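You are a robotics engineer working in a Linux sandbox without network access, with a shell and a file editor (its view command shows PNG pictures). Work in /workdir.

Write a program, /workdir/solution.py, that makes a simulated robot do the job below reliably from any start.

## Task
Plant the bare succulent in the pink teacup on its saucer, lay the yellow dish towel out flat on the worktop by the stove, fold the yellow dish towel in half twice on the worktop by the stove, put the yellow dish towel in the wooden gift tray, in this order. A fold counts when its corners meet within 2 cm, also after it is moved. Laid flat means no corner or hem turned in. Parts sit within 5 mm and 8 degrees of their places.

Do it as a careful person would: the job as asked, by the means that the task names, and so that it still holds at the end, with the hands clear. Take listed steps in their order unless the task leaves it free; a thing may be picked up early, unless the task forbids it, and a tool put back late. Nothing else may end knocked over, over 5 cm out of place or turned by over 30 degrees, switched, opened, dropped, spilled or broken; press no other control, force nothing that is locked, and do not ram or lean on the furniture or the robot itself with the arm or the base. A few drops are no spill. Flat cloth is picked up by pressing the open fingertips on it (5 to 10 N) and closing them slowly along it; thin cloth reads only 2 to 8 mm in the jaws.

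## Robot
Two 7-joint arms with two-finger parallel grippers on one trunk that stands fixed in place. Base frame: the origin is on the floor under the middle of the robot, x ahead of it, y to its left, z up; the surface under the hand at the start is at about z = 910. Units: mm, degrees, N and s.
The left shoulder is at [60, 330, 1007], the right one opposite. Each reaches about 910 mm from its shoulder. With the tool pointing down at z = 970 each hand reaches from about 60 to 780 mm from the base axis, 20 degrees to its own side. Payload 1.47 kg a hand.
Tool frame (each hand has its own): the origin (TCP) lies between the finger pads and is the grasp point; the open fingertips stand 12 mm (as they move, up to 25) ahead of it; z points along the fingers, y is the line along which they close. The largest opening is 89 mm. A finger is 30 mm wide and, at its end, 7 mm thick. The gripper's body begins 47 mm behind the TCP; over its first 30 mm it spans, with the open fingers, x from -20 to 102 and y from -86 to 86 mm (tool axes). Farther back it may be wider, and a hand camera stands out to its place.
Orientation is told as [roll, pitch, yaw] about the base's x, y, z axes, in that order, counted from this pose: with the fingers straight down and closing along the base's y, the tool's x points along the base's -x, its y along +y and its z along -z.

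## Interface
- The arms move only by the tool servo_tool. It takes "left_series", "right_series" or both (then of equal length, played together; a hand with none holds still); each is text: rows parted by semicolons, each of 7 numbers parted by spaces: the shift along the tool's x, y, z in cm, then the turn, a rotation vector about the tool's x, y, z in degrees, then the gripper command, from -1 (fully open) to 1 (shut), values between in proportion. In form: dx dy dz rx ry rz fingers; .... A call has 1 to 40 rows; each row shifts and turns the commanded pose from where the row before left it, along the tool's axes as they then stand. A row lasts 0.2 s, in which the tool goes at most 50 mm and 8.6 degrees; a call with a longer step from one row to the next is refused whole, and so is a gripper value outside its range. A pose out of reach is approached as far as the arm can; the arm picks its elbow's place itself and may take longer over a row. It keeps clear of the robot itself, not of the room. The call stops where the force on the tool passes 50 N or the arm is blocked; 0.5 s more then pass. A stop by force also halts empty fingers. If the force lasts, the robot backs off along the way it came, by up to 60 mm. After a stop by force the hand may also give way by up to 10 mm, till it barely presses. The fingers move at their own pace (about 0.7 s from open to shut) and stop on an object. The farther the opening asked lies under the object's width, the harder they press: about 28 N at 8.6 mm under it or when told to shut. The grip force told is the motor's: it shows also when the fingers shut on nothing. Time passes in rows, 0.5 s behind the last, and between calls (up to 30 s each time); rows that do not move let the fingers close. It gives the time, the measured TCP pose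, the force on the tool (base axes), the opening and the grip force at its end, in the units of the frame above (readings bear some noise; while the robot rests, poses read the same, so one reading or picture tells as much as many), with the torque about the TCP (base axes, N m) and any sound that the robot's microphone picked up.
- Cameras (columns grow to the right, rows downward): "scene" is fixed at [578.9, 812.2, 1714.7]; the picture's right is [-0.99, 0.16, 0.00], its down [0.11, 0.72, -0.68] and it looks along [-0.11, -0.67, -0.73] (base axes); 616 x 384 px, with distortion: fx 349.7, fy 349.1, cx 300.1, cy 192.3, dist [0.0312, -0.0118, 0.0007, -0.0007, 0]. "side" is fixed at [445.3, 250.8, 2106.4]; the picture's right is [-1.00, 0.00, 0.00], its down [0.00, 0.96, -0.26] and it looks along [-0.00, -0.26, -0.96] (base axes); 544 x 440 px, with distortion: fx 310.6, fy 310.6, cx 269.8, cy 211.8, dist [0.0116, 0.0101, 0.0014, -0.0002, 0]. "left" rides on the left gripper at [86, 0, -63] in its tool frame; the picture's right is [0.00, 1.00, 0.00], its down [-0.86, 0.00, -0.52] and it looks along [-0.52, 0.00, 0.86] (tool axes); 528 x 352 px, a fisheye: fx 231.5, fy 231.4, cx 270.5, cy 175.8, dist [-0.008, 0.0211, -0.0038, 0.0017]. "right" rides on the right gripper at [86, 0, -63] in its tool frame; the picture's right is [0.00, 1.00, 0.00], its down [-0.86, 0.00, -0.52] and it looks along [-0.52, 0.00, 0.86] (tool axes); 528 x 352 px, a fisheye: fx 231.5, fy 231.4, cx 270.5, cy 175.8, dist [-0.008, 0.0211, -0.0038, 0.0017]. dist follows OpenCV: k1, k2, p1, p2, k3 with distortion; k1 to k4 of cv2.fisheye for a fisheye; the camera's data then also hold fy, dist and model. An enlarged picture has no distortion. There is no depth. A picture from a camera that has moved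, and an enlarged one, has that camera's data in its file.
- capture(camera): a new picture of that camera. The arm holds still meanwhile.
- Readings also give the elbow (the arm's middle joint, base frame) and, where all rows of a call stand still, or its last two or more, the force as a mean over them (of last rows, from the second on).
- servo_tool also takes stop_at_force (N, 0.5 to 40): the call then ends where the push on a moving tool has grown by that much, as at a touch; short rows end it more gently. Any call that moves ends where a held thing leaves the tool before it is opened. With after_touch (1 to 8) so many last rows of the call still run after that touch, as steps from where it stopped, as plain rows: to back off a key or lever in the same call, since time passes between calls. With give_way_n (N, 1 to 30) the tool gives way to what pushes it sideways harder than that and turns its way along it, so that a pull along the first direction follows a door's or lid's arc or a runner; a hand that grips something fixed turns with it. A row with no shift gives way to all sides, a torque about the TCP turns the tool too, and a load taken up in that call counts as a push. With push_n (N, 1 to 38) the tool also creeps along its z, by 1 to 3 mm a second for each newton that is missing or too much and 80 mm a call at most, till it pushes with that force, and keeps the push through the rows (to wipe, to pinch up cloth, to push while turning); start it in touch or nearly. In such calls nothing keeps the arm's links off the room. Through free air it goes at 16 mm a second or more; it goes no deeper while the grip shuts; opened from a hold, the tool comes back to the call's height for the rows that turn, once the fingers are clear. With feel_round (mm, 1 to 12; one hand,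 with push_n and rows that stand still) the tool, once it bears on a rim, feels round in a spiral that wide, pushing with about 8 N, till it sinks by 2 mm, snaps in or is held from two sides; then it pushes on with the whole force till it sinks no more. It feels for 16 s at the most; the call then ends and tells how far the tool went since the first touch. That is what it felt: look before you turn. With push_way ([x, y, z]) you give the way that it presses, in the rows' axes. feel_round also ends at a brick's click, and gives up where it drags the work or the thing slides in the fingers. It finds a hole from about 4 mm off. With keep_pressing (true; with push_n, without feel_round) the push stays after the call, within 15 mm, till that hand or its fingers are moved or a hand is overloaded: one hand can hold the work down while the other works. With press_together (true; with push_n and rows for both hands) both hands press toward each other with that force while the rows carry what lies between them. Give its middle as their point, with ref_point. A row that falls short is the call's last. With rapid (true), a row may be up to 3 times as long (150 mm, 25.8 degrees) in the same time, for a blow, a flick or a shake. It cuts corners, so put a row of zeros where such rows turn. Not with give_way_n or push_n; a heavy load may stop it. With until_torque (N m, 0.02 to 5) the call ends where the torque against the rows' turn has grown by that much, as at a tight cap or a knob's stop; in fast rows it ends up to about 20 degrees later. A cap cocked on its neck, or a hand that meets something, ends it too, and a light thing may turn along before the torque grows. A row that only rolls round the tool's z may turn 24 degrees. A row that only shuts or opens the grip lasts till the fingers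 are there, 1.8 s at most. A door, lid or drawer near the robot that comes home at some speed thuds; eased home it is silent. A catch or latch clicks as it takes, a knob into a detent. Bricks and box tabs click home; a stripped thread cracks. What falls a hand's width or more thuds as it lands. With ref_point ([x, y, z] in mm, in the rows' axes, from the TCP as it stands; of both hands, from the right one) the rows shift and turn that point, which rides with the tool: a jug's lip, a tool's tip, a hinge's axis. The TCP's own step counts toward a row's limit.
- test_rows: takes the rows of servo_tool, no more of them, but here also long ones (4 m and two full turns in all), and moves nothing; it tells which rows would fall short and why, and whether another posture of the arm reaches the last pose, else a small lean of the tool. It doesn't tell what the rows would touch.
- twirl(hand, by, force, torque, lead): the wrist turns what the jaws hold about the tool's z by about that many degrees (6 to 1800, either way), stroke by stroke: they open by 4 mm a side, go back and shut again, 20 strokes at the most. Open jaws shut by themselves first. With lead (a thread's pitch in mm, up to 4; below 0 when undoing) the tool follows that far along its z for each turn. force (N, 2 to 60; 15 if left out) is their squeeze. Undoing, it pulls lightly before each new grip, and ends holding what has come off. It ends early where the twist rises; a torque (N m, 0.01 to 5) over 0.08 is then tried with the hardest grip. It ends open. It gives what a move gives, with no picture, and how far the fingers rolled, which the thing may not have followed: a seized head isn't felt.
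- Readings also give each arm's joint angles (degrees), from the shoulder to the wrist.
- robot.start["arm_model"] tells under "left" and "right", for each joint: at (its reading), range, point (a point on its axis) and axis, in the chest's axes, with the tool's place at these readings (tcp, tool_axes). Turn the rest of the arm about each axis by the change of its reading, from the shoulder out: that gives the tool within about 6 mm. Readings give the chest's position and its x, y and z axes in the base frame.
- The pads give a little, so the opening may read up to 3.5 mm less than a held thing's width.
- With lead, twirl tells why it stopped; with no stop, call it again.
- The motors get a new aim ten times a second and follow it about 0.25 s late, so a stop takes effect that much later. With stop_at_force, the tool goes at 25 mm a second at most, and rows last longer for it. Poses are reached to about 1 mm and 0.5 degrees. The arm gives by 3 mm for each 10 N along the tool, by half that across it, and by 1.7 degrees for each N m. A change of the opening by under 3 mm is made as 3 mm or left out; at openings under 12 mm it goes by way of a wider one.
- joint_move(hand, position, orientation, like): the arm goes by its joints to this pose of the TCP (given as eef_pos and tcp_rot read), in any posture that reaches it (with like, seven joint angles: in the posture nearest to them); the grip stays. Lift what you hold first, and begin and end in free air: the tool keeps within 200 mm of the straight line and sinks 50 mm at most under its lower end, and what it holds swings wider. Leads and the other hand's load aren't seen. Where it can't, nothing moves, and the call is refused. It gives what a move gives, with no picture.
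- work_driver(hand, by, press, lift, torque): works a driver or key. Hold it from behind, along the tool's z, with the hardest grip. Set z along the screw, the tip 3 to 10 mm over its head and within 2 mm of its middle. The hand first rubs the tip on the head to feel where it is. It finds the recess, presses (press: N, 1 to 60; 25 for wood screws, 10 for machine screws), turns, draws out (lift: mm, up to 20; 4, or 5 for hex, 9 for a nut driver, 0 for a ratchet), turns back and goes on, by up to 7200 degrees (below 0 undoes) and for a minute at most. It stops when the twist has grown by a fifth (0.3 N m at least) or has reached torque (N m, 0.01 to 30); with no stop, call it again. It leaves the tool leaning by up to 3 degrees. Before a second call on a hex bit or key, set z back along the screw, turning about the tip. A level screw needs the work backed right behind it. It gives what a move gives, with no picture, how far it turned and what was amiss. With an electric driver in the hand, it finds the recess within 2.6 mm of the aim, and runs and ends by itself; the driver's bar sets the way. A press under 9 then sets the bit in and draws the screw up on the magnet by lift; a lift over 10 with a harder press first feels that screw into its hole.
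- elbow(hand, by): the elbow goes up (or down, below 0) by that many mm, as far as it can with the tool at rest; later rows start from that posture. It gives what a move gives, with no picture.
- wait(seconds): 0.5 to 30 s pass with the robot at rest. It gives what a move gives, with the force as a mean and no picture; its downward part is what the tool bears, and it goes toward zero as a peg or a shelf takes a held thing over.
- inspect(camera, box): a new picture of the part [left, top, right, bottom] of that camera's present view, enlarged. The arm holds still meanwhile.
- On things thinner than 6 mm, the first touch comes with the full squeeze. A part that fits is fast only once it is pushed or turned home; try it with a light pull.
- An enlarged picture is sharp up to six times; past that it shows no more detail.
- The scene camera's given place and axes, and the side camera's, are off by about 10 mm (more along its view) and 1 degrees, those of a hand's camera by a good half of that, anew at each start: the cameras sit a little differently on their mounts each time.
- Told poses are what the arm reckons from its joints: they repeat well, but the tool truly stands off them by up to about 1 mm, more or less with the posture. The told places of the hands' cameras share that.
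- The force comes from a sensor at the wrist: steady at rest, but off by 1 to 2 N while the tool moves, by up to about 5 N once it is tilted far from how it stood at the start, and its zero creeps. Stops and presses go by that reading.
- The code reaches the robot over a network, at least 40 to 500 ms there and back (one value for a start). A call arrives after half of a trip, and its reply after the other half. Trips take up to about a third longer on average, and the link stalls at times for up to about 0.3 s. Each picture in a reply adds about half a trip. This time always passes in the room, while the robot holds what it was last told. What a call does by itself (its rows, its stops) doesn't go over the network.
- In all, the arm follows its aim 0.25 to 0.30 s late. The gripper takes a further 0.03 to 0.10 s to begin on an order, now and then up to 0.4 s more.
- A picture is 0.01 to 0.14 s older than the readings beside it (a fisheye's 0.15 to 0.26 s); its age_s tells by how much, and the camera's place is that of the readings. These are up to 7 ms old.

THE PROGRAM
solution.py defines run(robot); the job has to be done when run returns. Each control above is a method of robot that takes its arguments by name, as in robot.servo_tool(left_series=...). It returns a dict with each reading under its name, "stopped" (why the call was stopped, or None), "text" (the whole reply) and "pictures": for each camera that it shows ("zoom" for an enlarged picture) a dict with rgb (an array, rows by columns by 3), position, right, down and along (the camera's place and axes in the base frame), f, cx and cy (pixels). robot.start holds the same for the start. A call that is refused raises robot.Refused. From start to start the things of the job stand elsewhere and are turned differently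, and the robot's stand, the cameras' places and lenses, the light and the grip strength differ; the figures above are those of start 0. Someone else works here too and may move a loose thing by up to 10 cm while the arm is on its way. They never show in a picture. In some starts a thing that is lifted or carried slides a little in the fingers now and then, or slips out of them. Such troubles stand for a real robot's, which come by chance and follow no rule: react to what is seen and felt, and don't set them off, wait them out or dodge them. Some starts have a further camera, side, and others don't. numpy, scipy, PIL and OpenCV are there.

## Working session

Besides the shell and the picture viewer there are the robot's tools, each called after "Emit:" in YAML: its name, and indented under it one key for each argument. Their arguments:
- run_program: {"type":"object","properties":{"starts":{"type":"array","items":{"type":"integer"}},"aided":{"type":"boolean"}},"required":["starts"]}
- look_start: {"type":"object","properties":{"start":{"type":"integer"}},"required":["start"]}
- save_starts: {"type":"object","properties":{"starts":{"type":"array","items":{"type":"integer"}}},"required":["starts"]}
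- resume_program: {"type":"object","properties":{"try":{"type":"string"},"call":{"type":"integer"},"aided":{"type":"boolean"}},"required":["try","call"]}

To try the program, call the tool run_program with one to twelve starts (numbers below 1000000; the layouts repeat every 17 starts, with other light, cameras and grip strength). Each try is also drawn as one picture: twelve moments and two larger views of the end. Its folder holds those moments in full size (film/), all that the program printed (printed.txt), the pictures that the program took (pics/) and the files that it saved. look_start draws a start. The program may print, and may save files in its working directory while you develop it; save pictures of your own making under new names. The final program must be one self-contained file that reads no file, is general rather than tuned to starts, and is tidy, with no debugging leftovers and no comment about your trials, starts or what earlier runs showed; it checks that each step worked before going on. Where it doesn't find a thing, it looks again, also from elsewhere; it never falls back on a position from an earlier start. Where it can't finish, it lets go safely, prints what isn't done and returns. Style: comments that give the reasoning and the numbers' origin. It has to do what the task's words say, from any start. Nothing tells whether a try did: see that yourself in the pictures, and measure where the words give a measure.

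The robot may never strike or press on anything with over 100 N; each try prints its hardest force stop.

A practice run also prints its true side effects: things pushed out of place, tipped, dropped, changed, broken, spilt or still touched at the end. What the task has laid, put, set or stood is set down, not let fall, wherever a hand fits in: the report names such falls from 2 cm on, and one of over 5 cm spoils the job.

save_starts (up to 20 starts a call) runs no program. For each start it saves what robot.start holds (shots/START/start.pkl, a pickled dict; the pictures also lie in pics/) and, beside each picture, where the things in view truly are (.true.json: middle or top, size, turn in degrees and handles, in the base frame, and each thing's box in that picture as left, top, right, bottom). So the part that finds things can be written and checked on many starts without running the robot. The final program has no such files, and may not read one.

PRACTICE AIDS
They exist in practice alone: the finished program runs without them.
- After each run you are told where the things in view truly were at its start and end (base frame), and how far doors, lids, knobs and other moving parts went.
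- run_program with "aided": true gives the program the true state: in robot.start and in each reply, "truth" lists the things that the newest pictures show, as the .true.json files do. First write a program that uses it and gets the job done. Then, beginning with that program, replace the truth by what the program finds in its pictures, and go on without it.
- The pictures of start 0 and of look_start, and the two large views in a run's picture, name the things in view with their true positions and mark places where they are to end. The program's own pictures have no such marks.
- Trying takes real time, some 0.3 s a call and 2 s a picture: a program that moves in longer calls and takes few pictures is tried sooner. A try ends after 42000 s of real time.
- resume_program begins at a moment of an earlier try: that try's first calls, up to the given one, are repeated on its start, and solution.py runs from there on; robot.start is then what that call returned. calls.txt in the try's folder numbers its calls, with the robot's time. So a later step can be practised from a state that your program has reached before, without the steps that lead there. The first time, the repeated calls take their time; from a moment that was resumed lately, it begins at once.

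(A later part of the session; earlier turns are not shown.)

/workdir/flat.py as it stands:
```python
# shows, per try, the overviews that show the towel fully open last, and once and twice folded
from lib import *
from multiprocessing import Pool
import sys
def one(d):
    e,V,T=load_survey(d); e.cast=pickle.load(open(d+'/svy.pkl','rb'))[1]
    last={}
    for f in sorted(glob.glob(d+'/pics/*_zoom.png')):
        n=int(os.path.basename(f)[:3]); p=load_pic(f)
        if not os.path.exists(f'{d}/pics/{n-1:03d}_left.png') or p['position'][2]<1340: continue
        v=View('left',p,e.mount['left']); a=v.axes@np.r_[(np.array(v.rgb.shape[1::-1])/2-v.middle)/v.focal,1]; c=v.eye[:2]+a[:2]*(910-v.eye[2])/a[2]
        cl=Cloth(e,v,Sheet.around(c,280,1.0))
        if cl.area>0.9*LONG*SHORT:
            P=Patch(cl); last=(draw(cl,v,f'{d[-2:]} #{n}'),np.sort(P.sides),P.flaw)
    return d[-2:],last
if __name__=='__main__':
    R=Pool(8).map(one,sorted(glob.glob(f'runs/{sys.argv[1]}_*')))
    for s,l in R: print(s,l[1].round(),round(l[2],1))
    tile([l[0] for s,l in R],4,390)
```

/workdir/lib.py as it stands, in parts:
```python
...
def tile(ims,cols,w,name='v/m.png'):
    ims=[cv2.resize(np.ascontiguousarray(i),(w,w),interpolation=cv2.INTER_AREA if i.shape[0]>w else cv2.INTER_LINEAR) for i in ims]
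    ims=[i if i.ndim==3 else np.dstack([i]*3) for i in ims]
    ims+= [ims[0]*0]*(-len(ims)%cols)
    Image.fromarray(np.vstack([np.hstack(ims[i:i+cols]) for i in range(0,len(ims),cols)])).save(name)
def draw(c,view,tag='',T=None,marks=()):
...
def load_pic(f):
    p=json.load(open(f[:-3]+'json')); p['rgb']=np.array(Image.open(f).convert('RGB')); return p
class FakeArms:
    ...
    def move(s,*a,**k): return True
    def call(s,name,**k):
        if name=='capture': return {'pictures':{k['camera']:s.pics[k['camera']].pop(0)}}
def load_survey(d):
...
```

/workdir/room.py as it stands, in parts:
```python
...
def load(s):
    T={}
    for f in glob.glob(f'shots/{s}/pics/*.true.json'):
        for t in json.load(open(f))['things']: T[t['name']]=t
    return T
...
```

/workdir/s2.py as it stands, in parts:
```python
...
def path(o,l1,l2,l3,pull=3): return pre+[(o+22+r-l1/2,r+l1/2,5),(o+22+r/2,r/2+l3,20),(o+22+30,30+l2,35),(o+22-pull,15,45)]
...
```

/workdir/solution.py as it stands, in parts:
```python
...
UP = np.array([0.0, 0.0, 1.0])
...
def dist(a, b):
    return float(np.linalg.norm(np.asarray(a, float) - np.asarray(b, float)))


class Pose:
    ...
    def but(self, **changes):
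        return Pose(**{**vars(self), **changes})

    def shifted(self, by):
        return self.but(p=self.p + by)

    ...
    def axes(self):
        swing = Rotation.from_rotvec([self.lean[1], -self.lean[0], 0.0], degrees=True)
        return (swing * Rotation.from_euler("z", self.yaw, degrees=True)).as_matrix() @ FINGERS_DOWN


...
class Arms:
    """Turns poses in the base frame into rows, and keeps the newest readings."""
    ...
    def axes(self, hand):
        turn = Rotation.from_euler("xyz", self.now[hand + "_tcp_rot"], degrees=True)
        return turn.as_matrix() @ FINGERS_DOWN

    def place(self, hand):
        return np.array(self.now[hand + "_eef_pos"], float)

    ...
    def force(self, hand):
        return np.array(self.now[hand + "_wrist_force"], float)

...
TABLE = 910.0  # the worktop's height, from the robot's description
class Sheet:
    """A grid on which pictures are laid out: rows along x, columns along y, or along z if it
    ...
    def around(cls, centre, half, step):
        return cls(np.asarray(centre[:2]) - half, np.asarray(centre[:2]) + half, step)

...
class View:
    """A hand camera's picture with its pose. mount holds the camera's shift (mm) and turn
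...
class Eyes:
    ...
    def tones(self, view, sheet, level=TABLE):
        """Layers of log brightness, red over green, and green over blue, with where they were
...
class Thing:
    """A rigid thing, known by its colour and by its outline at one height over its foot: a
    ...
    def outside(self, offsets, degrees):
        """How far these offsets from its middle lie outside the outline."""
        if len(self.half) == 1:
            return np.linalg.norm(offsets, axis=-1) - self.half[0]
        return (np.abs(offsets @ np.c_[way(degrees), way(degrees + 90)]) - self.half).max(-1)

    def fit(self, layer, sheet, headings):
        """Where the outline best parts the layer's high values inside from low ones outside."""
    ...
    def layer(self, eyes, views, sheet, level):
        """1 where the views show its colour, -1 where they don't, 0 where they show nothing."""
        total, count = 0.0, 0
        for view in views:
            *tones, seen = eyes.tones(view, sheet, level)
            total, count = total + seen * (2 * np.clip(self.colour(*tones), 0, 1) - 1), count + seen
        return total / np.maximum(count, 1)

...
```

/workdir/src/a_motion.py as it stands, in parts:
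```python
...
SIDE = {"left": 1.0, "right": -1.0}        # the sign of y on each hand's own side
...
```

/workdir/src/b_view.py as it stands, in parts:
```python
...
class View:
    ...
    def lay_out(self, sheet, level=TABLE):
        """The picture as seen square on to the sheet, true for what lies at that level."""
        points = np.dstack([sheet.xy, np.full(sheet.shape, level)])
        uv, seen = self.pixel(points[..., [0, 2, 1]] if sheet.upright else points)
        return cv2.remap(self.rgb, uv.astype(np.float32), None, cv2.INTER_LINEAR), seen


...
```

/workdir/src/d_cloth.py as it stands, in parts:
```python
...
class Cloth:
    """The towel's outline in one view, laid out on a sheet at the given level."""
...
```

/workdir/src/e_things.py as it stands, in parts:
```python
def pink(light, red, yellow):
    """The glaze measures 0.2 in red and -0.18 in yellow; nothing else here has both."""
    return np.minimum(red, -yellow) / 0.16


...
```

View /workdir/v/m.png

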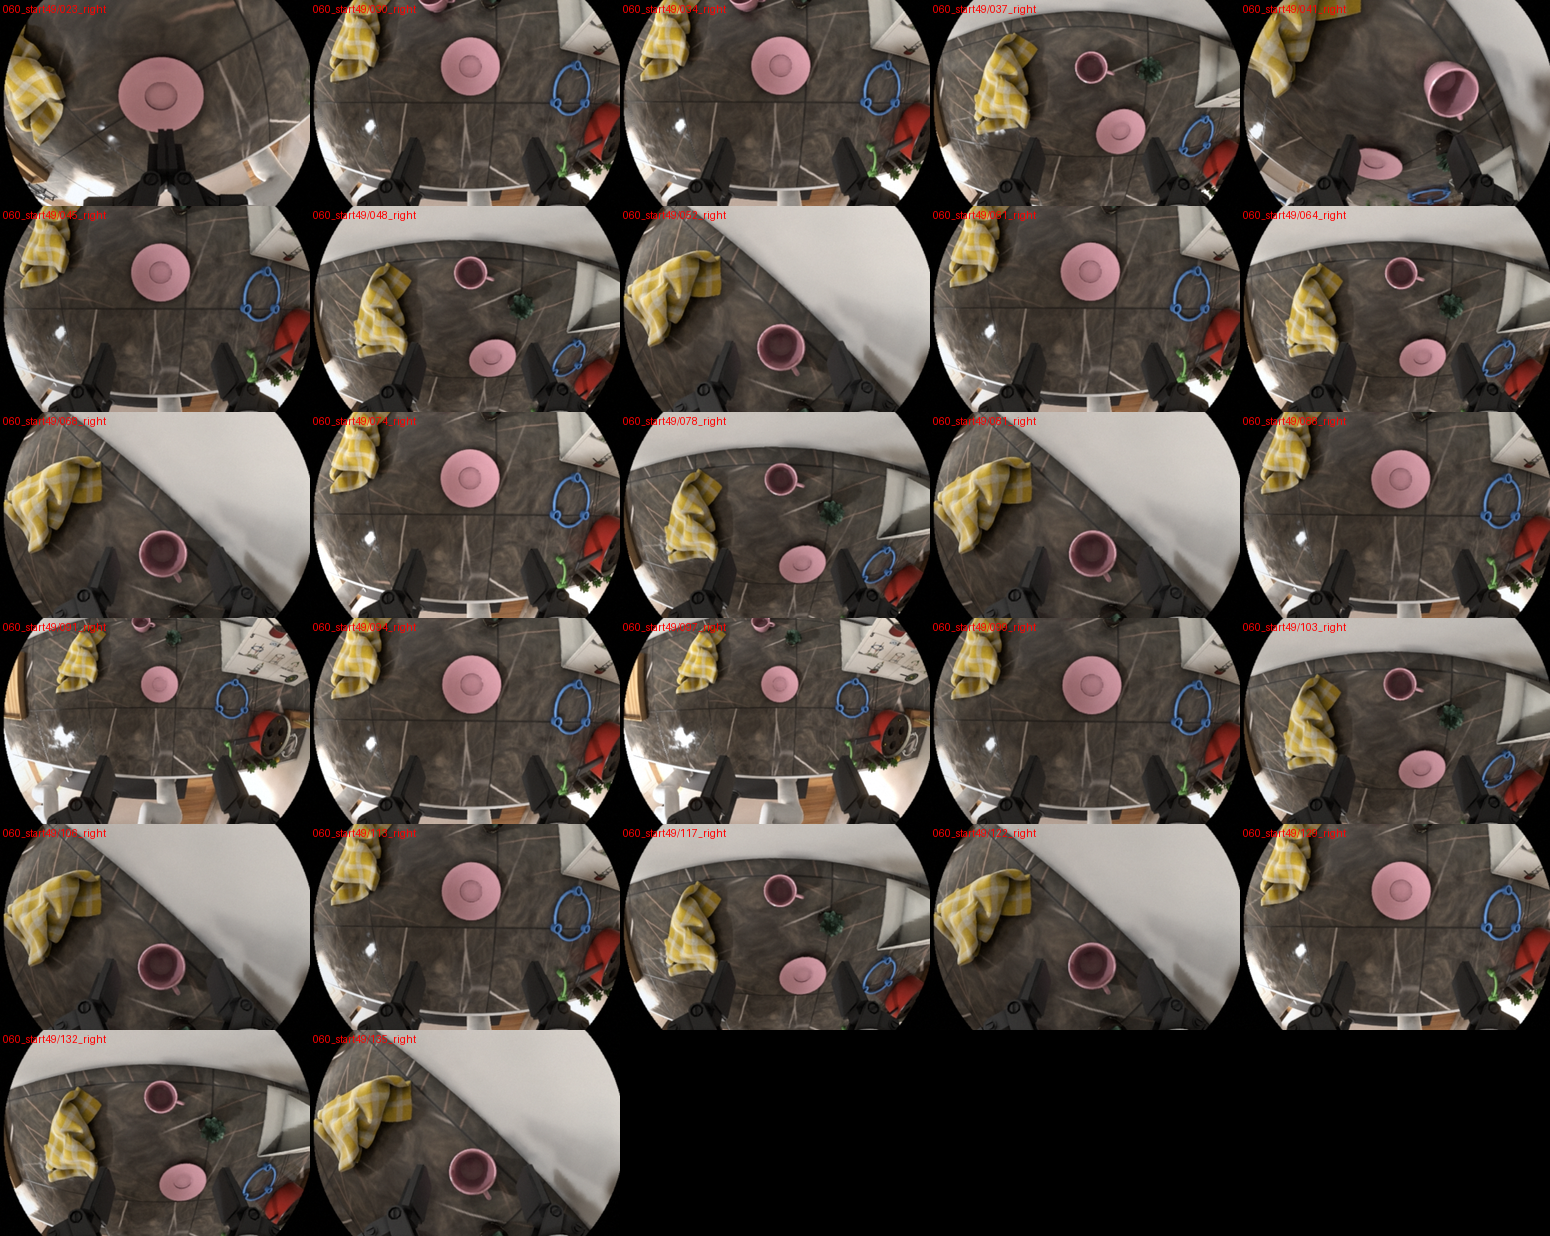

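```bash
cd /workdir && cat > t31.py <<'E'
from lib import *
from multiprocessing import Pool
import warnings; warnings.simplefilter('ignore')
def one(d):
    e,V,T=load_survey(d); out=[]; G={}
    things=[Thing("saucer", pink, 18, 56.5),Thing("teacup", pink, 52, 27),Thing("succulent", leaf, 52, 21)]
    sv=[round(float(t.fit(t.layer(e,V,e.worktop,TABLE+t.height),e.worktop,[0])[0]),2) for t in things]
    for f in sorted(glob.glob(d+'/pics/*_zoom.png')):
        n=int(os.path.basename(f)[:3])
        if os.path.exists(f'{d}/pics/{n-1:03d}_left.png'): break
        p=load_pic(f); v=View('right',p,e.mount['right'])
        a=v.axes@np.r_[(np.array(v.rgb.shape[1::-1])/2-v.middle)/v.focal,1]; c=v.eye[:2]+a[:2]*(950-v.eye[2])/a[2]
        sh=Sheet.around(c,130,1.0); res=[]
        for t in things:
            s,xy,_=t.fit(t.layer(e,[v],sh,TABLE+t.height),sh,[0]); res.append((s if dist(xy,c)<25 else -1,t,xy))
        s,t,xy=max(res,key=lambda r:r[0]); L,R,Y,seen=e.tones(v,sh,TABLE+t.height); m=t.outside(sh.xy-xy,0)<-3
        out.append(f"{t.name[:3]}{s:.2f}({np.median(R[m]):.2f},{np.median(Y[m]):.2f})")
    return d[5:8]+'_'+d[-2:],e.cast['right'].round(2),sv,' '.join(out[:3]+out[-2:] if '49' not in d else out)
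if __name__=='__main__':
    for r in Pool(8).map(one,sorted(glob.glob('runs/057_*')+glob.glob('runs/060_*'))): print(*r)
E
python3 t31.py
python3 - <<'E'
import pickle,numpy as np
m,c=pickle.load(open('/workdir/runs/060_start49/svy.pkl','rb'))
open('/workdir/src/cal49.py','w').write(f"\nCAL=({ {h:v.tolist() for h,v in m.items()} },{ {h:v.tolist() for h,v in c.items()} })\n")
E
cat > src/e38.py <<'E'
np.set_printoptions(precision=1, suppress=True, linewidth=200)
def run(robot):
    a=Arms(robot); h='right'
    p=a.aim[h].but(width=80); print('start',p.p,p.yaw,p.lean,a.now['right_joint angles'])
    a.move({h:p.shifted(-15*UP)})
    a.move({h:p.shifted(-65*UP)},stop_at_force=2.5)
    print(a.place(h),a.force(h),a.now[h+'_ft_torque'],a.now['stopped'],a.now['right_joint angles'])
    a.move({h:a.aim[h].shifted(-2*UP)},speed=5)
    print(a.place(h),a.force(h),a.now[h+'_ft_torque'],a.now['stopped'])
    ax=a.axes(h)
    for s in (1,-1): print('tip',a.place(h)+ax@(0,s*47,15),'link',a.place(h)+ax@(0,s*82,-47))
    for c in ('right','scene','side'): r=a.call('capture',camera=c)
    a.call('inspect',camera='side',box=[150,60,270,180])
E
cat src/[a-j]_*.py src/e38.py > solution.py
```

```text
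057_34 [ 0.16  0.   -0.19] [0.79, 0.64, 0.94] sau-1.00(0.22,-0.17) sau-1.00(0.20,-0.18) sau0.77(0.22,-0.18) sau0.90(0.23,-0.18) sau-1.00(-0.04,-0.03)
057_35 [ 0.09  0.   -0.13] [0.76, 0.57, 0.85] sau0.72(0.16,-0.19) sau0.66(0.15,-0.19) sau0.12(0.01,-0.02) suc0.61(-0.35,0.15) sau0.81(0.21,-0.17)
057_36 [ 0.13  0.   -0.19] [0.77, 0.63, 0.9] sau-1.00(0.21,-0.16) sau-1.00(0.21,-0.17) sau0.83(0.21,-0.17) suc0.62(-0.34,0.13) sau0.86(0.23,-0.16)
057_37 [ 0.17  0.   -0.15] [0.73, 0.59, 0.93] sau0.69(0.20,-0.19) sau0.59(0.19,-0.19) tea0.69(0.36,-0.20) suc0.57(-0.35,0.14) sau0.76(0.22,-0.19)
057_38 [ 0.16  0.   -0.22] [0.79, 0.59, 0.89] sau0.83(0.20,-0.21) sau0.84(0.20,-0.21) tea0.71(0.33,-0.21) sau-1.00(-0.02,-0.02) sau0.86(0.22,-0.20)
057_39 [ 0.12  0.   -0.14] [0.77, 0.62, 0.89] sau0.84(0.22,-0.16) sau0.71(0.20,-0.18) sau0.74(0.21,-0.18) suc0.60(-0.35,0.13) sau0.84(0.22,-0.17)
057_40 [ 0.25  0.   -0.19] [0.78, 0.61, 0.91] tea0.22(0.19,-0.19) sau0.85(0.20,-0.18) sau0.12(0.03,-0.02) sau0.85(0.22,-0.18) suc0.50(-0.34,0.13)
057_41 [ 0.18  0.   -0.14] [0.77, 0.6, 0.92] tea0.22(0.19,-0.18) sau0.86(0.20,-0.17) sau-1.00(0.02,-0.02) suc0.61(-0.35,0.14) sau-1.00(0.22,-0.17)
057_42 [ 0.14  0.   -0.19] [0.76, 0.61, 0.91] tea0.22(0.20,-0.19) sau0.82(0.20,-0.19) sau0.86(0.20,-0.19) suc0.61(-0.35,0.13) sau0.87(0.22,-0.18)
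057_43 [ 0.09  0.   -0.07] [0.76, 0.61, 0.92] sau0.77(0.22,-0.16) sau0.75(0.21,-0.16) sau0.77(0.21,-0.16) sau-1.00(-0.07,-0.07) sau0.83(0.23,-0.16)
057_44 [ 0.13  0.   -0.14] [0.74, 0.61, 0.94] sau0.80(0.21,-0.19) sau0.80(0.21,-0.18) sau0.80(0.20,-0.18) suc0.62(-0.35,0.14) sau0.82(0.22,-0.18)
057_45 [ 0.07  0.   -0.13] [0.77, 0.59, 0.95] sau0.85(0.22,-0.16) sau0.83(0.22,-0.16) sau0.85(0.21,-0.16) suc0.64(-0.34,0.14) sau0.83(0.24,-0.16)
060_46 [ 0.17  0.   -0.15] [0.76, 0.65, 0.93] sau0.85(0.20,-0.18) sau0.82(0.20,-0.18) tea0.78(0.34,-0.18) sau-1.00(0.00,-0.01) sau0.87(0.23,-0.18)
060_47 [ 0.08  0.   -0.08] [0.74, 0.61, 0.88] sau0.83(0.22,-0.18) sau0.82(0.22,-0.18) tea0.77(0.36,-0.20) suc0.61(-0.36,0.13) sau0.84(0.24,-0.18)
060_48 [ 0.09  0.   -0.1 ] [0.71, 0.56, 0.92] sau0.83(0.21,-0.16) tea0.22(0.20,-0.17) tea0.76(0.33,-0.18) suc0.62(-0.34,0.12) sau0.80(0.22,-0.16)
060_49 [ 0.12  0.   -0.12] [0.78, 0.57, 0.93] sau0.81(0.22,-0.15) sau0.48(0.17,-0.18) sau0.52(0.18,-0.18) tea0.62(0.37,-0.19) sau0.52(0.18,-0.18) tea0.71(0.35,-0.19) sau0.52(0.18,-0.18) tea0.68(0.34,-0.19) sau0.52(0.18,-0.18) tea0.72(0.35,-0.19) sau0.27(0.12,-0.18) sau0.32(0.14,-0.18) sau0.53(0.17,-0.18) tea0.72(0.35,-0.19) sau0.52(0.18,-0.18) tea0.72(0.35,-0.19) sau0.52(0.18,-0.18) tea0.68(0.35,-0.19) sau0.78(0.24,-0.18) sau0.76(0.24,-0.18) suc0.60(-0.35,0.12) sau0.76(0.20,-0.17)
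060_50 [ 0.13  0.   -0.17] [0.76, 0.59, 0.93] sau0.78(0.19,-0.17) sau0.66(0.19,-0.17) sau0.58(0.18,-0.17) sau-1.00(0.24,-0.18) sau0.78(0.21,-0.17)
060_51 [ 0.15  0.   -0.16] [0.76, 0.64, 0.93] sau-1.00(0.21,-0.17) sau0.79(0.20,-0.19) sau0.80(0.20,-0.19) sau-1.00(-0.01,-0.01) sau0.82(0.22,-0.18)
060_52 [ 0.14  0.   -0.12] [0.74, 0.57, 0.88] sau0.75(0.19,-0.18) sau0.75(0.19,-0.18) tea0.71(0.35,-0.18) suc0.61(-0.34,0.16) sau0.77(0.22,-0.18)
060_53 [ 0.07  0.   -0.07] [0.7, 0.61, 0.89] sau0.71(0.23,-0.15) sau0.73(0.23,-0.15) sau0.73(0.23,-0.15) suc0.59(-0.34,0.14) sau0.75(0.25,-0.15)
060_54 [ 0.13  0.   -0.14] [0.8, 0.61, 0.93] sau-1.00(0.21,-0.18) sau-1.00(0.21,-0.18) sau0.11(0.02,-0.02) sau-1.00(0.28,-0.17) sau-1.00(0.23,-0.17)
060_55 [ 0.12  0.   -0.1 ] [0.73, 0.57, 0.92] sau0.81(0.22,-0.17) sau0.81(0.21,-0.17) tea0.65(0.32,-0.17) suc0.60(-0.34,0.13) sau0.82(0.23,-0.17)
060_56 [ 0.14  0.   -0.11] [0.78, 0.62, 0.88] sau-1.00(0.21,-0.15) sau-1.00(0.17,-0.17) sau0.51(0.18,-0.17) suc0.61(-0.34,0.13) sau0.75(0.21,-0.17)
060_57 [ 0.11  0.   -0.07] [0.74, 0.63, 0.91] sau0.87(0.20,-0.18) sau0.86(0.20,-0.18) tea0.76(0.37,-0.20) suc0.59(-0.36,0.13) sau0.85(0.21,-0.18)
```

Emit:
resume_program:
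  try: "060_start49"
  call: 42
  aided: true

```text
start 49: the program ran to its end; ended at 70 s after 7 calls; force stops 0; side effects: gf succulent is still touched; picture: runs/061_start49/film.png
truly, at the start (base frame, mm): small pink saucer middle [485.0, -186.0, 919.0], turned -130.0 degrees; pink teacup middle [701.0, -228.0, 936.0], turned -105.0 degrees; bare succulent middle [704.0, -326.0, 945.0], turned 126.0 degrees; yellow dish towel middle [654.0, -12.0, 933.0], its own corners [[543.0, 88.0, 917.0], [650.0, 83.0, 927.0], [745.0, -106.0, 911.0], [625.0, 52.0, 961.0]], 21% lying open; worktop by the stove top [510.0, 0.0, 910.0], turned -90.0 degrees; tray top [616.0, 467.0, 917.0], turned -94.0 degrees; green trellis dome middle [308.0, -550.0, 948.0], turned -90.0 degrees; sweet pea seedling middle [257.0, -670.0, 951.0], turned -90.0 degrees; old red saucepan middle [402.0, -675.0, 962.0], turned -90.0 degrees; sweet pea seedling middle [257.0, -742.0, 951.0], turned -90.0 degrees; beaded cane middle [462.0, -895.0, 1060.0], turned -90.0 degrees; sweet pea seedling middle [257.0, -814.0, 951.0], turned -90.0 degrees; blue trellis hoop middle [526.0, -550.0, 918.0], turned -90.0 degrees; beaded cane middle [462.0, -945.0, 1060.0], turned -90.0 degrees; yellow ball finial middle [252.0, -882.0, 929.0], turned -90.0 degrees; beaded cane middle [462.0, -995.0, 1060.0], turned -90.0 degrees
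truly, at the end (base frame, mm): small pink saucer middle [563.0, -289.0, 919.0], turned -144.0 degrees; pink teacup middle [758.0, -241.0, 936.0], turned -106.0 degrees; bare succulent middle [704.0, -326.0, 945.0], turned 126.0 degrees; yellow dish towel middle [654.0, -12.0, 933.0], its own corners [[543.0, 88.0, 917.0], [650.0, 83.0, 927.0], [745.0, -106.0, 911.0], [625.0, 52.0, 961.0]], 21% lying open; worktop by the stove top [510.0, 0.0, 910.0], turned -90.0 degrees; tray top [616.0, 467.0, 917.0], turned -94.0 degrees; blue trellis hoop middle [526.0, -550.0, 918.0], turned -90.0 degrees
start [ 754.3 -239.9 1011.9] 223.93639703144197 [28.7 27.8] [-37.4, 33.9, 50.0, 91.2, 2.1, 34.5, -45.2]
[ 754.7 -240.4  953.1] [ 1.1 -0.6  0.1] [0.05, 0.14, 0.12] stopped in row 2 (right hand): the force on the tool changed by as much as was asked; the commanded pose now lies on the row's line, as far along as the tool got [-37.3, 38.5, 49.3, 95.6, -0.6, 27.2, -46.1]
[ 754.7 -240.5  952.6] [ 1.2 -0.6  2.6] [-0.14, 0.28, 0.11] None
tip [ 794.2 -267.7  941.1] link [ 790.1 -320.3  988.8]
tip [ 728.9 -200.   941.1] link [ 676.1 -202.4  988.8]
```

```bash
cd /workdir && cp bak/solution060.py solution.py && cat > t32.py <<'E'
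from lib import *
from multiprocessing import Pool
import warnings; warnings.simplefilter('ignore')
def pink2(light,red,yellow): return np.minimum(red/0.12,-yellow/0.16)
def one(d):
    e,V,T=load_survey(d); S=[];Z=[]
    for name,h,r in(("saucer",18,56.5),("teacup",52,27)):
        res=[]
        for c in (pink,pink2):
            t=Thing(name,c,h,r); res.append(t.fit(t.layer(e,V,e.worktop,TABLE+h),e.worktop,[0]))
        S.append((res[0][0],res[1][0],dist(res[0][1],res[1][1])))
    for f in sorted(glob.glob(d+'/pics/*_right.png'))[4:]:
        n=int(os.path.basename(f)[:3]); z=f'{d}/pics/{n+1:03d}_zoom.png'
        if any(os.path.exists(f'{d}/pics/{k:03d}_left.png') for k in range(17,n)): break
        v=View('right',load_pic(z if os.path.exists(z) else f),e.mount['right'],*([] if os.path.exists(z) else [0.5]))
        a=v.axes@[0,-0.25,1]; c=v.eye[:2]+a[:2]*(950-v.eye[2])/a[2]; sh=Sheet.around(c,200,1.0)
        for name,h,r in(("saucer",18,56.5),("teacup",52,27)):
            res=[]
            for col in (pink,pink2):
                t=Thing(name,col,h,r); res.append(t.fit(t.layer(e,[v],sh,TABLE+h),sh,[0]))
            Z.append((d[-2:],n,name,os.path.exists(z),res[0][0],res[1][0],dist(res[0][1],res[1][1])))
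    return S,Z
if __name__=='__main__':
    R=Pool(8).map(one,sorted(glob.glob('runs/057_*')+glob.glob('runs/060_*')))
    S=np.array([r[0] for r in R]); print('survey',S.min(0),S.max(0))
    Z=sum([r[1] for r in R],[]); 
    for name in('saucer','teacup'):
        for zoom in(True,False):
            A=np.array([z[4:] for z in Z if z[2]==name and z[3]==zoom]); g=A[A[:,0]>0.45]
            print(name,zoom,len(A),'good',len(g),g.min(0),g.mean(0),g.max(0))
    print([(z[0],z[1],z[2][:3],z[3],round(float(z[4]),2),round(float(z[5]),2),round(z[6])) for z in Z if z[4]<=0.45 and z[5]>0.3])
E
python3 t32.py; awk '$2>100 && $2<200' runs/060_start52/calls.txt | awk '{printf "%s:%s:%s ", $1,$2,substr($4,1,4)} END{print ""}'; r=runs/060_start52/pics;  ls $r/*.png | sed 's/.*\///' | sed -n 28,60p | tr '\n' ' '; python3 flat.py 060 2>&1 | grep -v -i "warn\|nanmed"
```

```text
survey [[0.7  0.69 0.  ]
 [0.56 0.55 0.  ]] [[0.8  0.8  3.  ]
 [0.65 0.65 3.  ]]
saucer True 206 good 158 [0.48 0.48 0.  ] [0.77 0.78 0.13] [0.89 0.89 1.  ]
saucer False 131 good 87 [0.45 0.45 0.  ] [0.61 0.61 0.05] [0.81 0.81 1.41]
teacup True 206 good 36 [0.48 0.5  0.  ] [0.67 0.69 0.41] [0.78 0.8  1.41]
teacup False 131 good 33 [0.5  0.49 0.  ] [0.63 0.63 0.21] [0.82 0.82 1.  ]
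[('34', 36, 'tea', False, 0.34, 0.35, 0), ('34', 57, 'tea', False, 0.35, 0.36, 0), ('34', 87, 'sau', True, 0.36, 0.36, 0), ('36', 75, 'tea', False, 0.31, 0.3, 0), ('37', 26, 'sau', True, 0.33, 0.33, 0), ('37', 83, 'tea', False, 0.33, 0.33, 0), ('38', 26, 'sau', True, 0.42, 0.42, 0), ('38', 30, 'sau', False, 0.37, 0.37, 0), ('38', 62, 'tea', False, 0.31, 0.31, 0), ('39', 23, 'tea', False, 0.31, 0.3, 0), ('39', 30, 'tea', True, 0.38, 0.39, 0), ('39', 34, 'tea', True, 0.35, 0.35, 0), ('40', 26, 'sau', True, 0.31, 0.31, 0), ('40', 30, 'sau', False, 0.41, 0.41, 0), ('41', 28, 'sau', False, 0.44, 0.44, 0), ('41', 59, 'sau', True, 0.42, 0.42, 0), ('41', 72, 'sau', True, 0.42, 0.42, 0), ('41', 75, 'tea', False, 0.33, 0.34, 1), ('42', 101, 'tea', False, 0.31, 0.3, 0), ('43', 74, 'tea', False, 0.31, 0.31, 0), ('44', 62, 'tea', False, 0.36, 0.36, 0), ('44', 71, 'tea', False, 0.31, 0.31, 0), ('45', 64, 'sau', False, 0.36, 0.36, 0), ('45', 64, 'tea', False, 0.38, 0.38, 0), ('46', 19, 'tea', True, 0.34, 0.35, 0), ('46', 22, 'tea', True, 0.34, 0.34, 0), ('46', 29, 'sau', False, 0.42, 0.42, 0), ('46', 48, 'sau', True, 0.32, 0.32, 0), ('47', 62, 'tea', False, 0.31, 0.31, 0), ('48', 53, 'tea', False, 0.31, 0.3, 4), ('49', 88, 'sau', True, 0.27, 0.31, 1), ('49', 94, 'sau', True, 0.32, 0.36, 1), ('49', 157, 'tea', False, 0.34, 0.34, 1), ('50', 66, 'tea', False, 0.37, 0.36, 1), ('51', 30, 'tea', True, 0.4, 0.4, 0), ('51', 34, 'tea', True, 0.43, 0.42, 0), ('51', 61, 'sau', True, 0.31, 0.31, 0), ('51', 64, 'sau', False, 0.36, 0.37, 0), ('51', 64, 'tea', False, 0.31, 0.31, 0), ('51', 73, 'tea', False, 0.31, 0.31, 0), ('54', 26, 'sau', True, 0.36, 0.36, 0), ('54', 53, 'sau', False, 0.39, 0.39, 0), ('54', 63, 'tea', False, 0.3, 0.3, 0), ('55', 19, 'tea', True, 0.31, 0.31, 0), ('55', 26, 'sau', True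, 0.35, 0.37, 0), ('55', 29, 'sau', False, 0.43, 0.43, 1), ('55', 53, 'sau', False, 0.39, 0.39, 0), ('55', 66, 'tea', False, 0.29, 0.3, 0), ('56', 23, 'tea', False, 0.32, 0.31, 0), ('56', 30, 'sau', True, 0.38, 0.43, 1), ('56', 30, 'tea', True, 0.4, 0.41, 0), ('56', 34, 'tea', True, 0.4, 0.4, 0), ('56', 60, 'sau', True, 0.44, 0.47, 0), ('56', 87, 'tea', False, 0.31, 0.31, 0), ('57', 62, 'tea', False, 0.31, 0.3, 0)]
61:102.7:serv 62:102.8:capt 63:104.3:serv 64:106.8:join 65:107.6:serv 66:107.7:capt 67:109.3:serv 68:109.4:capt 69:114.3:serv 70:116.2:serv 71:117.6:serv 72:120.5:serv 73:122.6:serv 74:127.3:serv 75:127.4:capt 76:130.9:serv 77:132.2:serv 78:134.9:serv 79:136.3:serv 80:139.0:serv 81:139.1:capt 82:140.6:serv 83:142.9:serv 84:142.9:capt 85:143.1:insp 86:144.4:serv 87:144.5:capt 88:144.6:insp 89:145.7:serv 90:148.1:serv 91:148.2:capt 92:148.3:insp 93:151.0:serv 94:154.0:serv 95:158.2:serv 96:159.2:serv 97:163.2:serv 98:163.2:capt 99:170.9:serv 100:173.8:serv 101:173.9:capt 102:174.0:insp 103:176.0:serv 104:176.9:serv 105:180.7:join 106:181.5:serv 107:181.6:capt 108:181.8:insp 109:182.8:serv 110:184.3:serv 111:187.7:serv 112:194.8:serv 113:196.6:serv 114:199.7:serv 
072_zoom.png 076_left.png 081_left.png 083_left.png 093_left.png 100_left.png 104_left.png 105_zoom.png 107_left.png 108_zoom.png 111_left.png 112_zoom.png 120_right.png 124_right.png 125_zoom.png 131_right.png 132_zoom.png 142_left.png 143_zoom.png 147_left.png 148_zoom.png 155_right.png 160_right.png 161_zoom.png 163_right.png 164_zoom.png 176_right.png 177_zoom.png 179_right.png 180_zoom.png 198_left.png 199_zoom.png 201_left.png 46 [318. 322. 458. 459.] 7.9
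47 [317. 321. 458. 460.] 6.4
48 [315. 321. 459. 461.] 5.1
49 [313. 325. 452. 453.] 9.8
50 [316. 322. 461. 462.] 6.9
51 [318. 322. 463. 463.] 6.4
52 [311. 321. 452. 452.] 9.0
53 [319. 321. 459. 460.] 7.1
54 [314. 322. 458. 463.] 5.7
55 [314. 321. 454. 460.] 6.6
56 [316. 318. 460. 461.] 5.4
57 [318. 320. 458. 460.] 5.7
```

View /workdir/v/m.png

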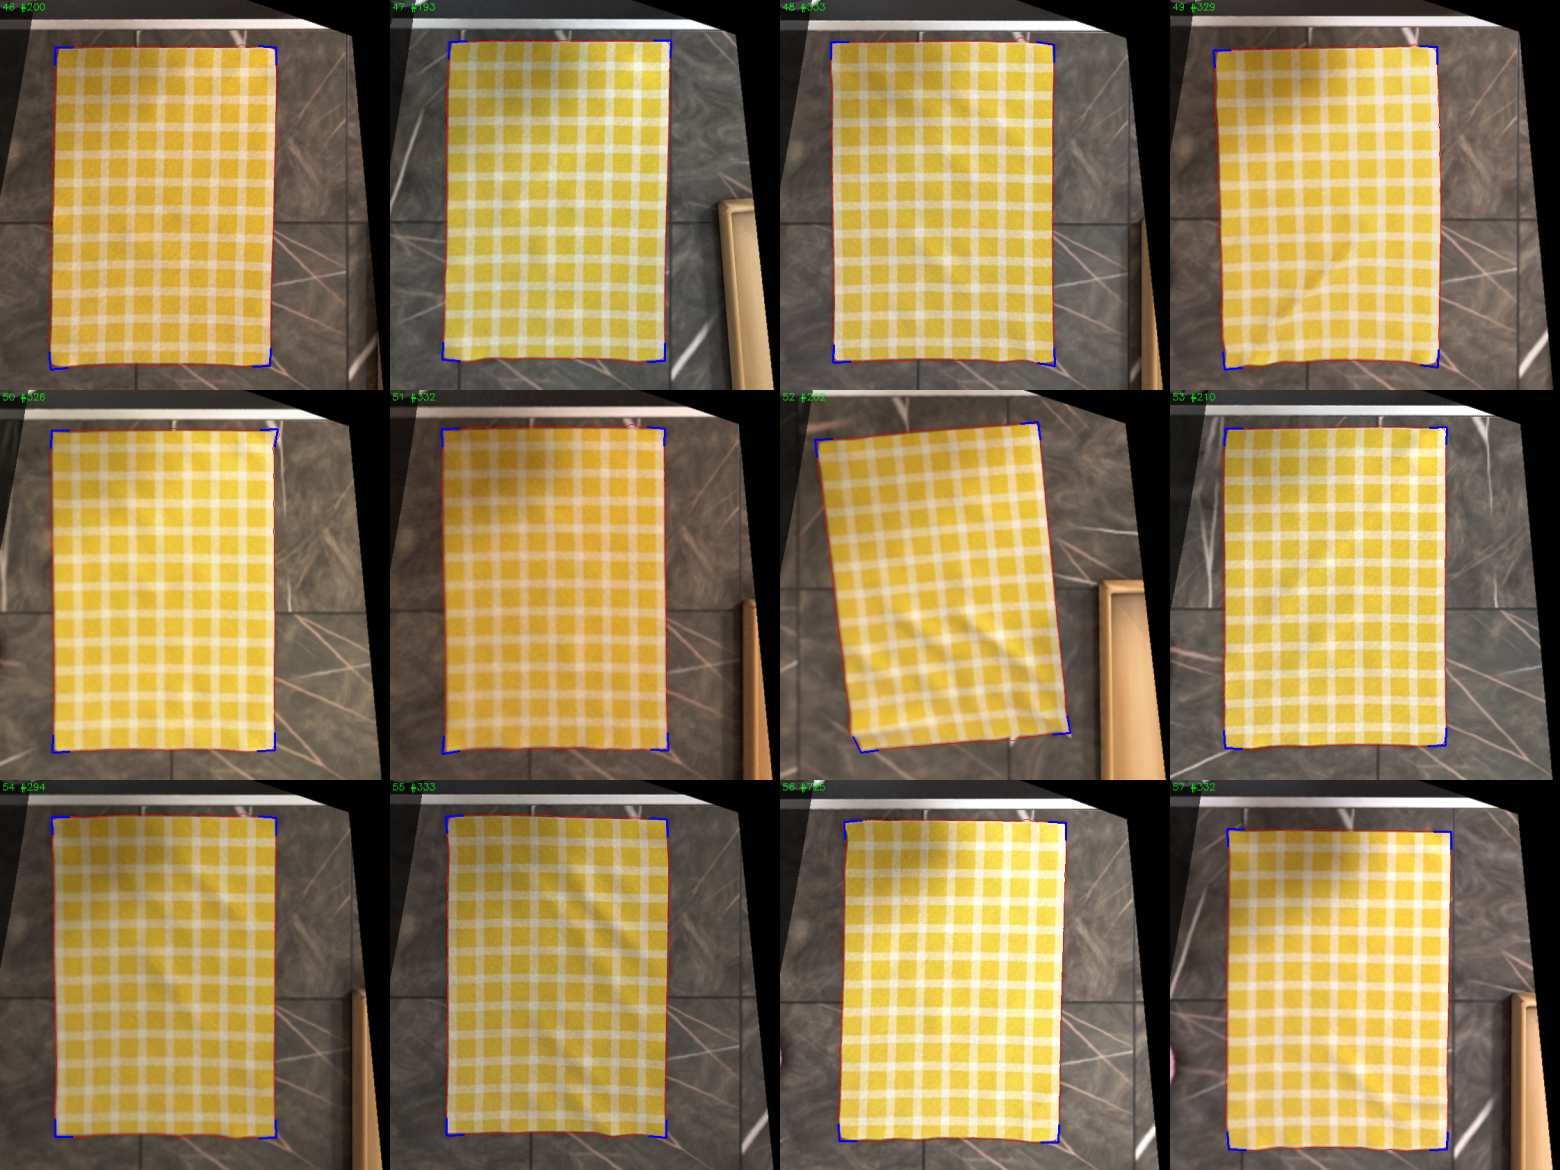

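```bash
cd /workdir && python3 - <<'E'
from lib import *
import warnings; warnings.simplefilter('ignore')
d='runs/060_start49'; e,V,T=load_survey(d); ims=[]
for n in (89,75,20):
    v=View('right',load_pic(f'{d}/pics/{n:03d}_zoom.png'),e.mount['right']); sh=Sheet.around((563,-289) if n>20 else (485,-186),90,0.5)
    rgb,_=v.lay_out(sh,928); L,R,Y,s=e.tones(v,sh,928); ims+=[rgb,(np.clip(pink(L,R,Y),0,1)*255).astype(np.uint8)]
    print(n,rgb[180,70:300:25].tolist(),R[180,70:300:25],Y[180,70:300:25])
d='runs/060_start52'; e,V,T=load_survey(d)
v=View('left',load_pic(f'{d}/pics/202_zoom.png'),e.mount['left']); ims.append(v.lay_out(Sheet.around((660,-110),70,0.4))[0])
ims.append(v.lay_out(Sheet.around((460,0),270,1))[0])
ims+= [load_pic(f'{d}/pics/{n}.png')['rgb'] for n in('105_zoom','112_zoom','120_right','125_zoom')]
tile(ims,4,380)
E
```

```text
89 [[254, 234, 248], [254, 229, 247], [254, 231, 244], [255, 190, 202], [255, 196, 210], [255, 195, 206], [157, 102, 106], [247, 178, 185], [243, 174, 181], [70, 57, 49]] [-0.04 -0.02 -0.02  0.17  0.14  0.14  0.3   0.21  0.22  0.09] [-0.18 -0.2  -0.18 -0.18 -0.19 -0.17 -0.16 -0.16 -0.16  0.  ]
75 [[248, 206, 219], [250, 204, 219], [252, 205, 217], [230, 167, 179], [237, 173, 185], [234, 170, 180], [144, 94, 97], [216, 155, 160], [215, 152, 159], [61, 47, 42]] [0.06 0.08 0.08 0.19 0.19 0.19 0.3  0.21 0.22 0.13] [-0.18 -0.19 -0.18 -0.19 -0.19 -0.18 -0.16 -0.16 -0.17 -0.02]
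20 [[213, 155, 160], [207, 145, 152], [208, 151, 155], [186, 129, 133], [200, 140, 145], [202, 142, 146], [133, 85, 87], [195, 138, 141], [195, 136, 140], [43, 37, 33]] [0.2  0.23 0.2  0.23 0.23 0.22 0.3  0.22 0.24 0.05] [-0.15 -0.16 -0.15 -0.15 -0.15 -0.15 -0.14 -0.14 -0.15 -0.01]
```

View /workdir/v/m.png

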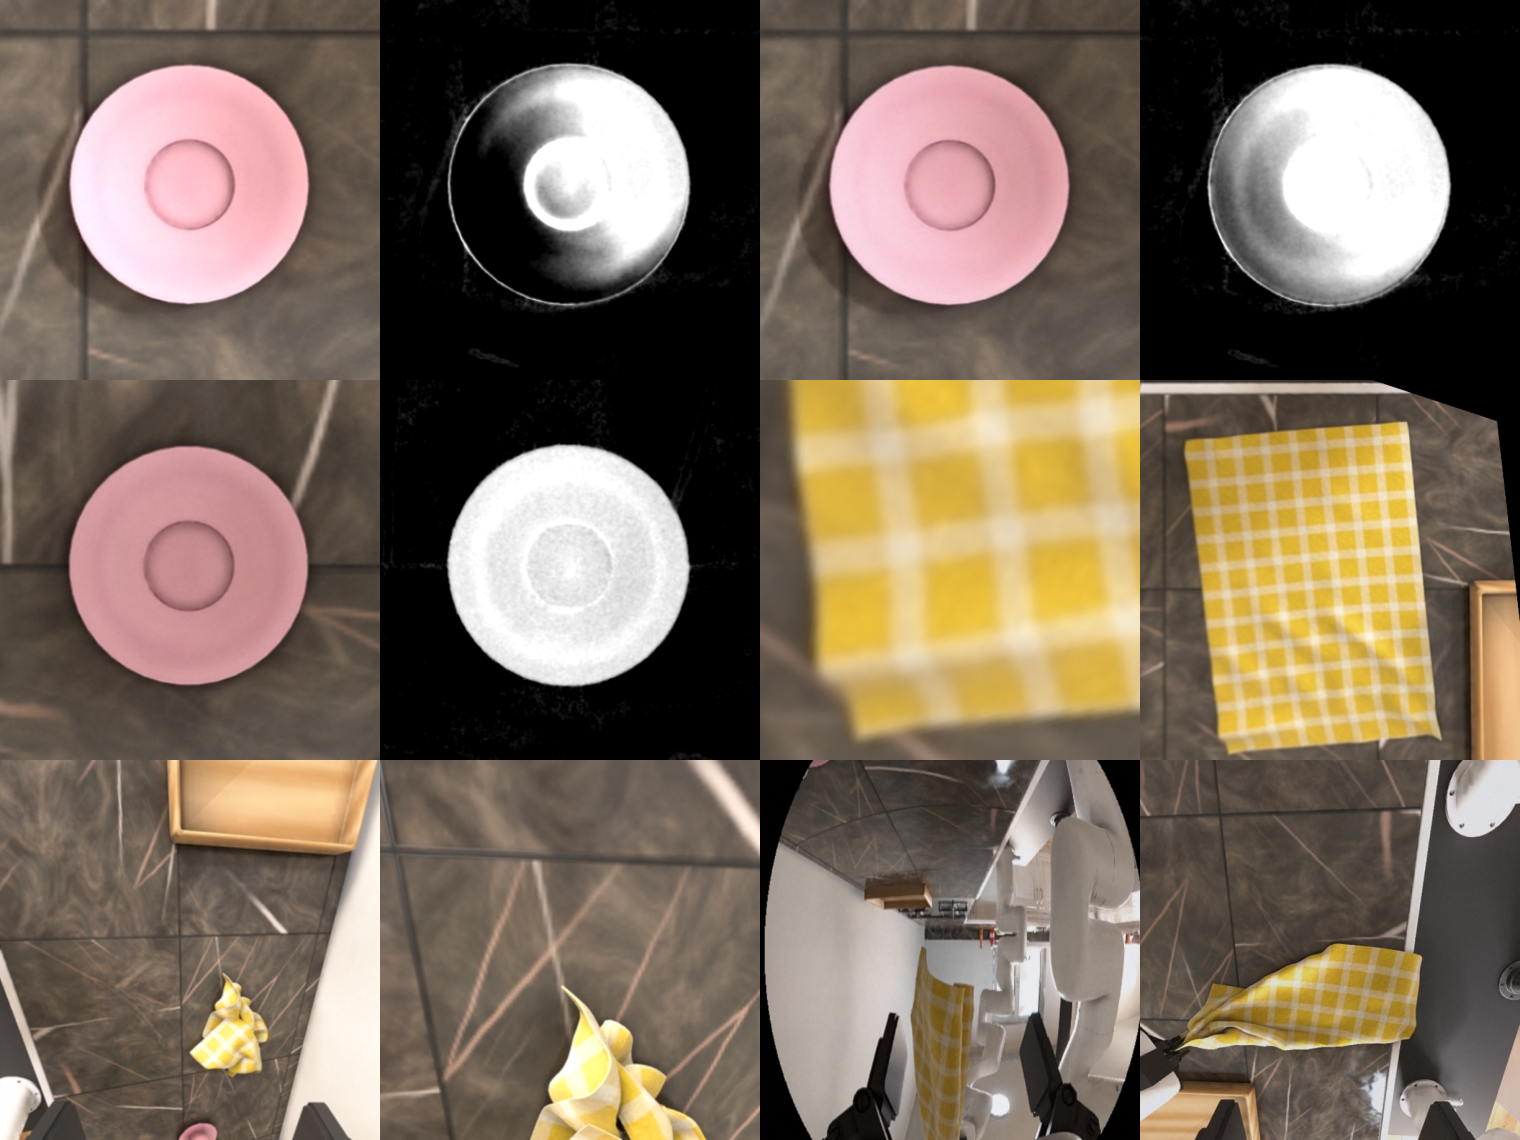

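```bash
cd /workdir && cat > t33.py <<'E'
from lib import *
from multiprocessing import Pool
import warnings; warnings.simplefilter('ignore')
def lit(light,red,yellow): return pink(light,red+np.maximum(light-np.log(185),0),yellow)
def one(d):
    e,V,T=load_survey(d); S=[];Z=[];H=[]
    for c in (pink,lit):
        t=Thing('s',c,18,56.5); L=t.layer(e,V,e.worktop,928); s,xy,_=t.fit(L,e.worktop,[0])
        L[np.linalg.norm(e.worktop.xy-xy,axis=-1)<75]=-1; S+=[s,t.fit(L,e.worktop,[0])[0],*xy]
    for f in sorted(glob.glob(d+'/pics/*_right.png'))[4:]:
        n=int(os.path.basename(f)[:3]); z=f'{d}/pics/{n+1:03d}_zoom.png'
        if any(os.path.exists(f'{d}/pics/{k:03d}_left.png') for k in range(17,n)): break
        v=View('right',load_pic(z if os.path.exists(z) else f),e.mount['right'],*([] if os.path.exists(z) else [0.5]))
        a=v.axes@[0,-0.25,1]; c=v.eye[:2]+a[:2]*(950-v.eye[2])/a[2]; sh=Sheet.around(c,260,1.0); res=[]
        for col in (pink,lit):
            t=Thing('s',col,18,56.5); res.append(t.fit(t.layer(e,[v],sh,928),sh,[0]))
        Z.append((d[-2:],n,os.path.exists(z),res[0][0],res[1][0],dist(res[0][1],res[1][1])))
    for f in sorted(glob.glob(d+'/pics/*t.json')):
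        p=json.load(open(f)); h='left' if 'left' in f else 'right'
        if abs(p['along'][2])<0.3 and p['position'][2]>1050 and abs(p['position'][1])>70:
            v=View(h,load_pic(f[:-4]+'png'),e.mount[h]); start=SIDE[h]*180
            c=Cloth(e,v,Sheet((120,880),(620,1450),2.0,True),start); L=1480-c.ring[:,1].min() if c.found else -1
            H.append((d[-2:]+'/'+os.path.basename(f)[:3],round(L),np.rot90(draw(c,v))))
    return S,Z,H
if __name__=='__main__':
    R=Pool(8).map(one,sorted(glob.glob('runs/057_*')+glob.glob('runs/060_*')))
    S=np.array([r[0] for r in R]); print('survey',S[:,[0,1,4,5]].min(0),S[:,[0,1,4,5]].max(0),np.abs(S[:,2:4]-S[:,6:]).max())
    Z=sum([r[1] for r in R],[]); A=np.array([z[3:] for z in Z]); g=A[A[:,0]>.45]; print(len(g),g.min(0),g.mean(0),g.max(0))
    print([(z[0],z[1],z[2],round(float(z[3]),2),round(float(z[4]),2),round(z[5])) for z in Z if z[3]<=0.45 and z[4]>z[3]+.03])
    H=sum([r[2] for r in R],[]); print([h[:2] for h in H]); H.sort(key=lambda h:h[1])
    ims=[]
    for h in H[:21]:
        im=np.ascontiguousarray(h[2]); cv2.putText(im,f'{h[0]} {h[1]}',(3,14),0,.5,(0,255,0)); ims.append(im)
    tile(ims,7,220)
E
python3 t33.py
```

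```text
survey [0.7  0.19 0.7  0.19] [0.8  0.28 0.8  0.28] 0.0
249 [0.45 0.45 0.  ] [0.71 0.72 0.08] [0.89 0.89 2.24]
[('49', 37, True, 0.19, 0.22, 1), ('49', 88, True, 0.27, 0.8, 4), ('49', 94, True, 0.32, 0.8, 2), ('56', 30, True, 0.38, 0.76, 1), ('56', 37, True, 0.24, 0.37, 3), ('56', 60, True, 0.44, 0.49, 1)]
[('34/145', 426), ('34/167', 498), ('35/109', -1), ('35/144', 460), ('36/111', 522), ('36/178', 514), ('37/130', 494), ('37/152', 466), ('37/176', 510), ('38/111', 478), ('38/139', 558), ('39/111', 388), ('39/134', 476), ('39/163', 492), ('39/189', 504), ('39/254', 536), ('39/273', 504), ('40/126', 510), ('40/149', 488), ('41/133', 350), ('41/163', 506), ('42/148', 440), ('42/173', 462), ('42/196', 472), ('42/217', 518), ('42/261', 526), ('42/281', 442), ('42/301', 490), ('42/327', 484), ('43/126', 490), ('43/154', 496), ('44/119', 526), ('44/151', 508), ('45/110', 502), ('46/116', 474), ('47/105', 508), ('48/116', 386), ('48/143', 512), ('48/182', 524), ('48/204', 522), ('49/204', 524), ('50/118', 436), ('50/146', 528), ('51/126', 424), ('51/149', 504), ('52/120', -1), ('52/155', 530), ('53/125', 496), ('54/119', 482), ('54/144', 526), ('55/129', -1), ('55/156', 514), ('55/219', 570), ('55/239', 514), ('56/129', 516), ('56/152', 516), ('56/211', 544), ('56/232', 524), ('56/554', -1), ('56/577', 412), ('56/603', 544), ('56/646', 460), ('57/118', 490), ('57/131', 534), ('57/152', 476)]
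```

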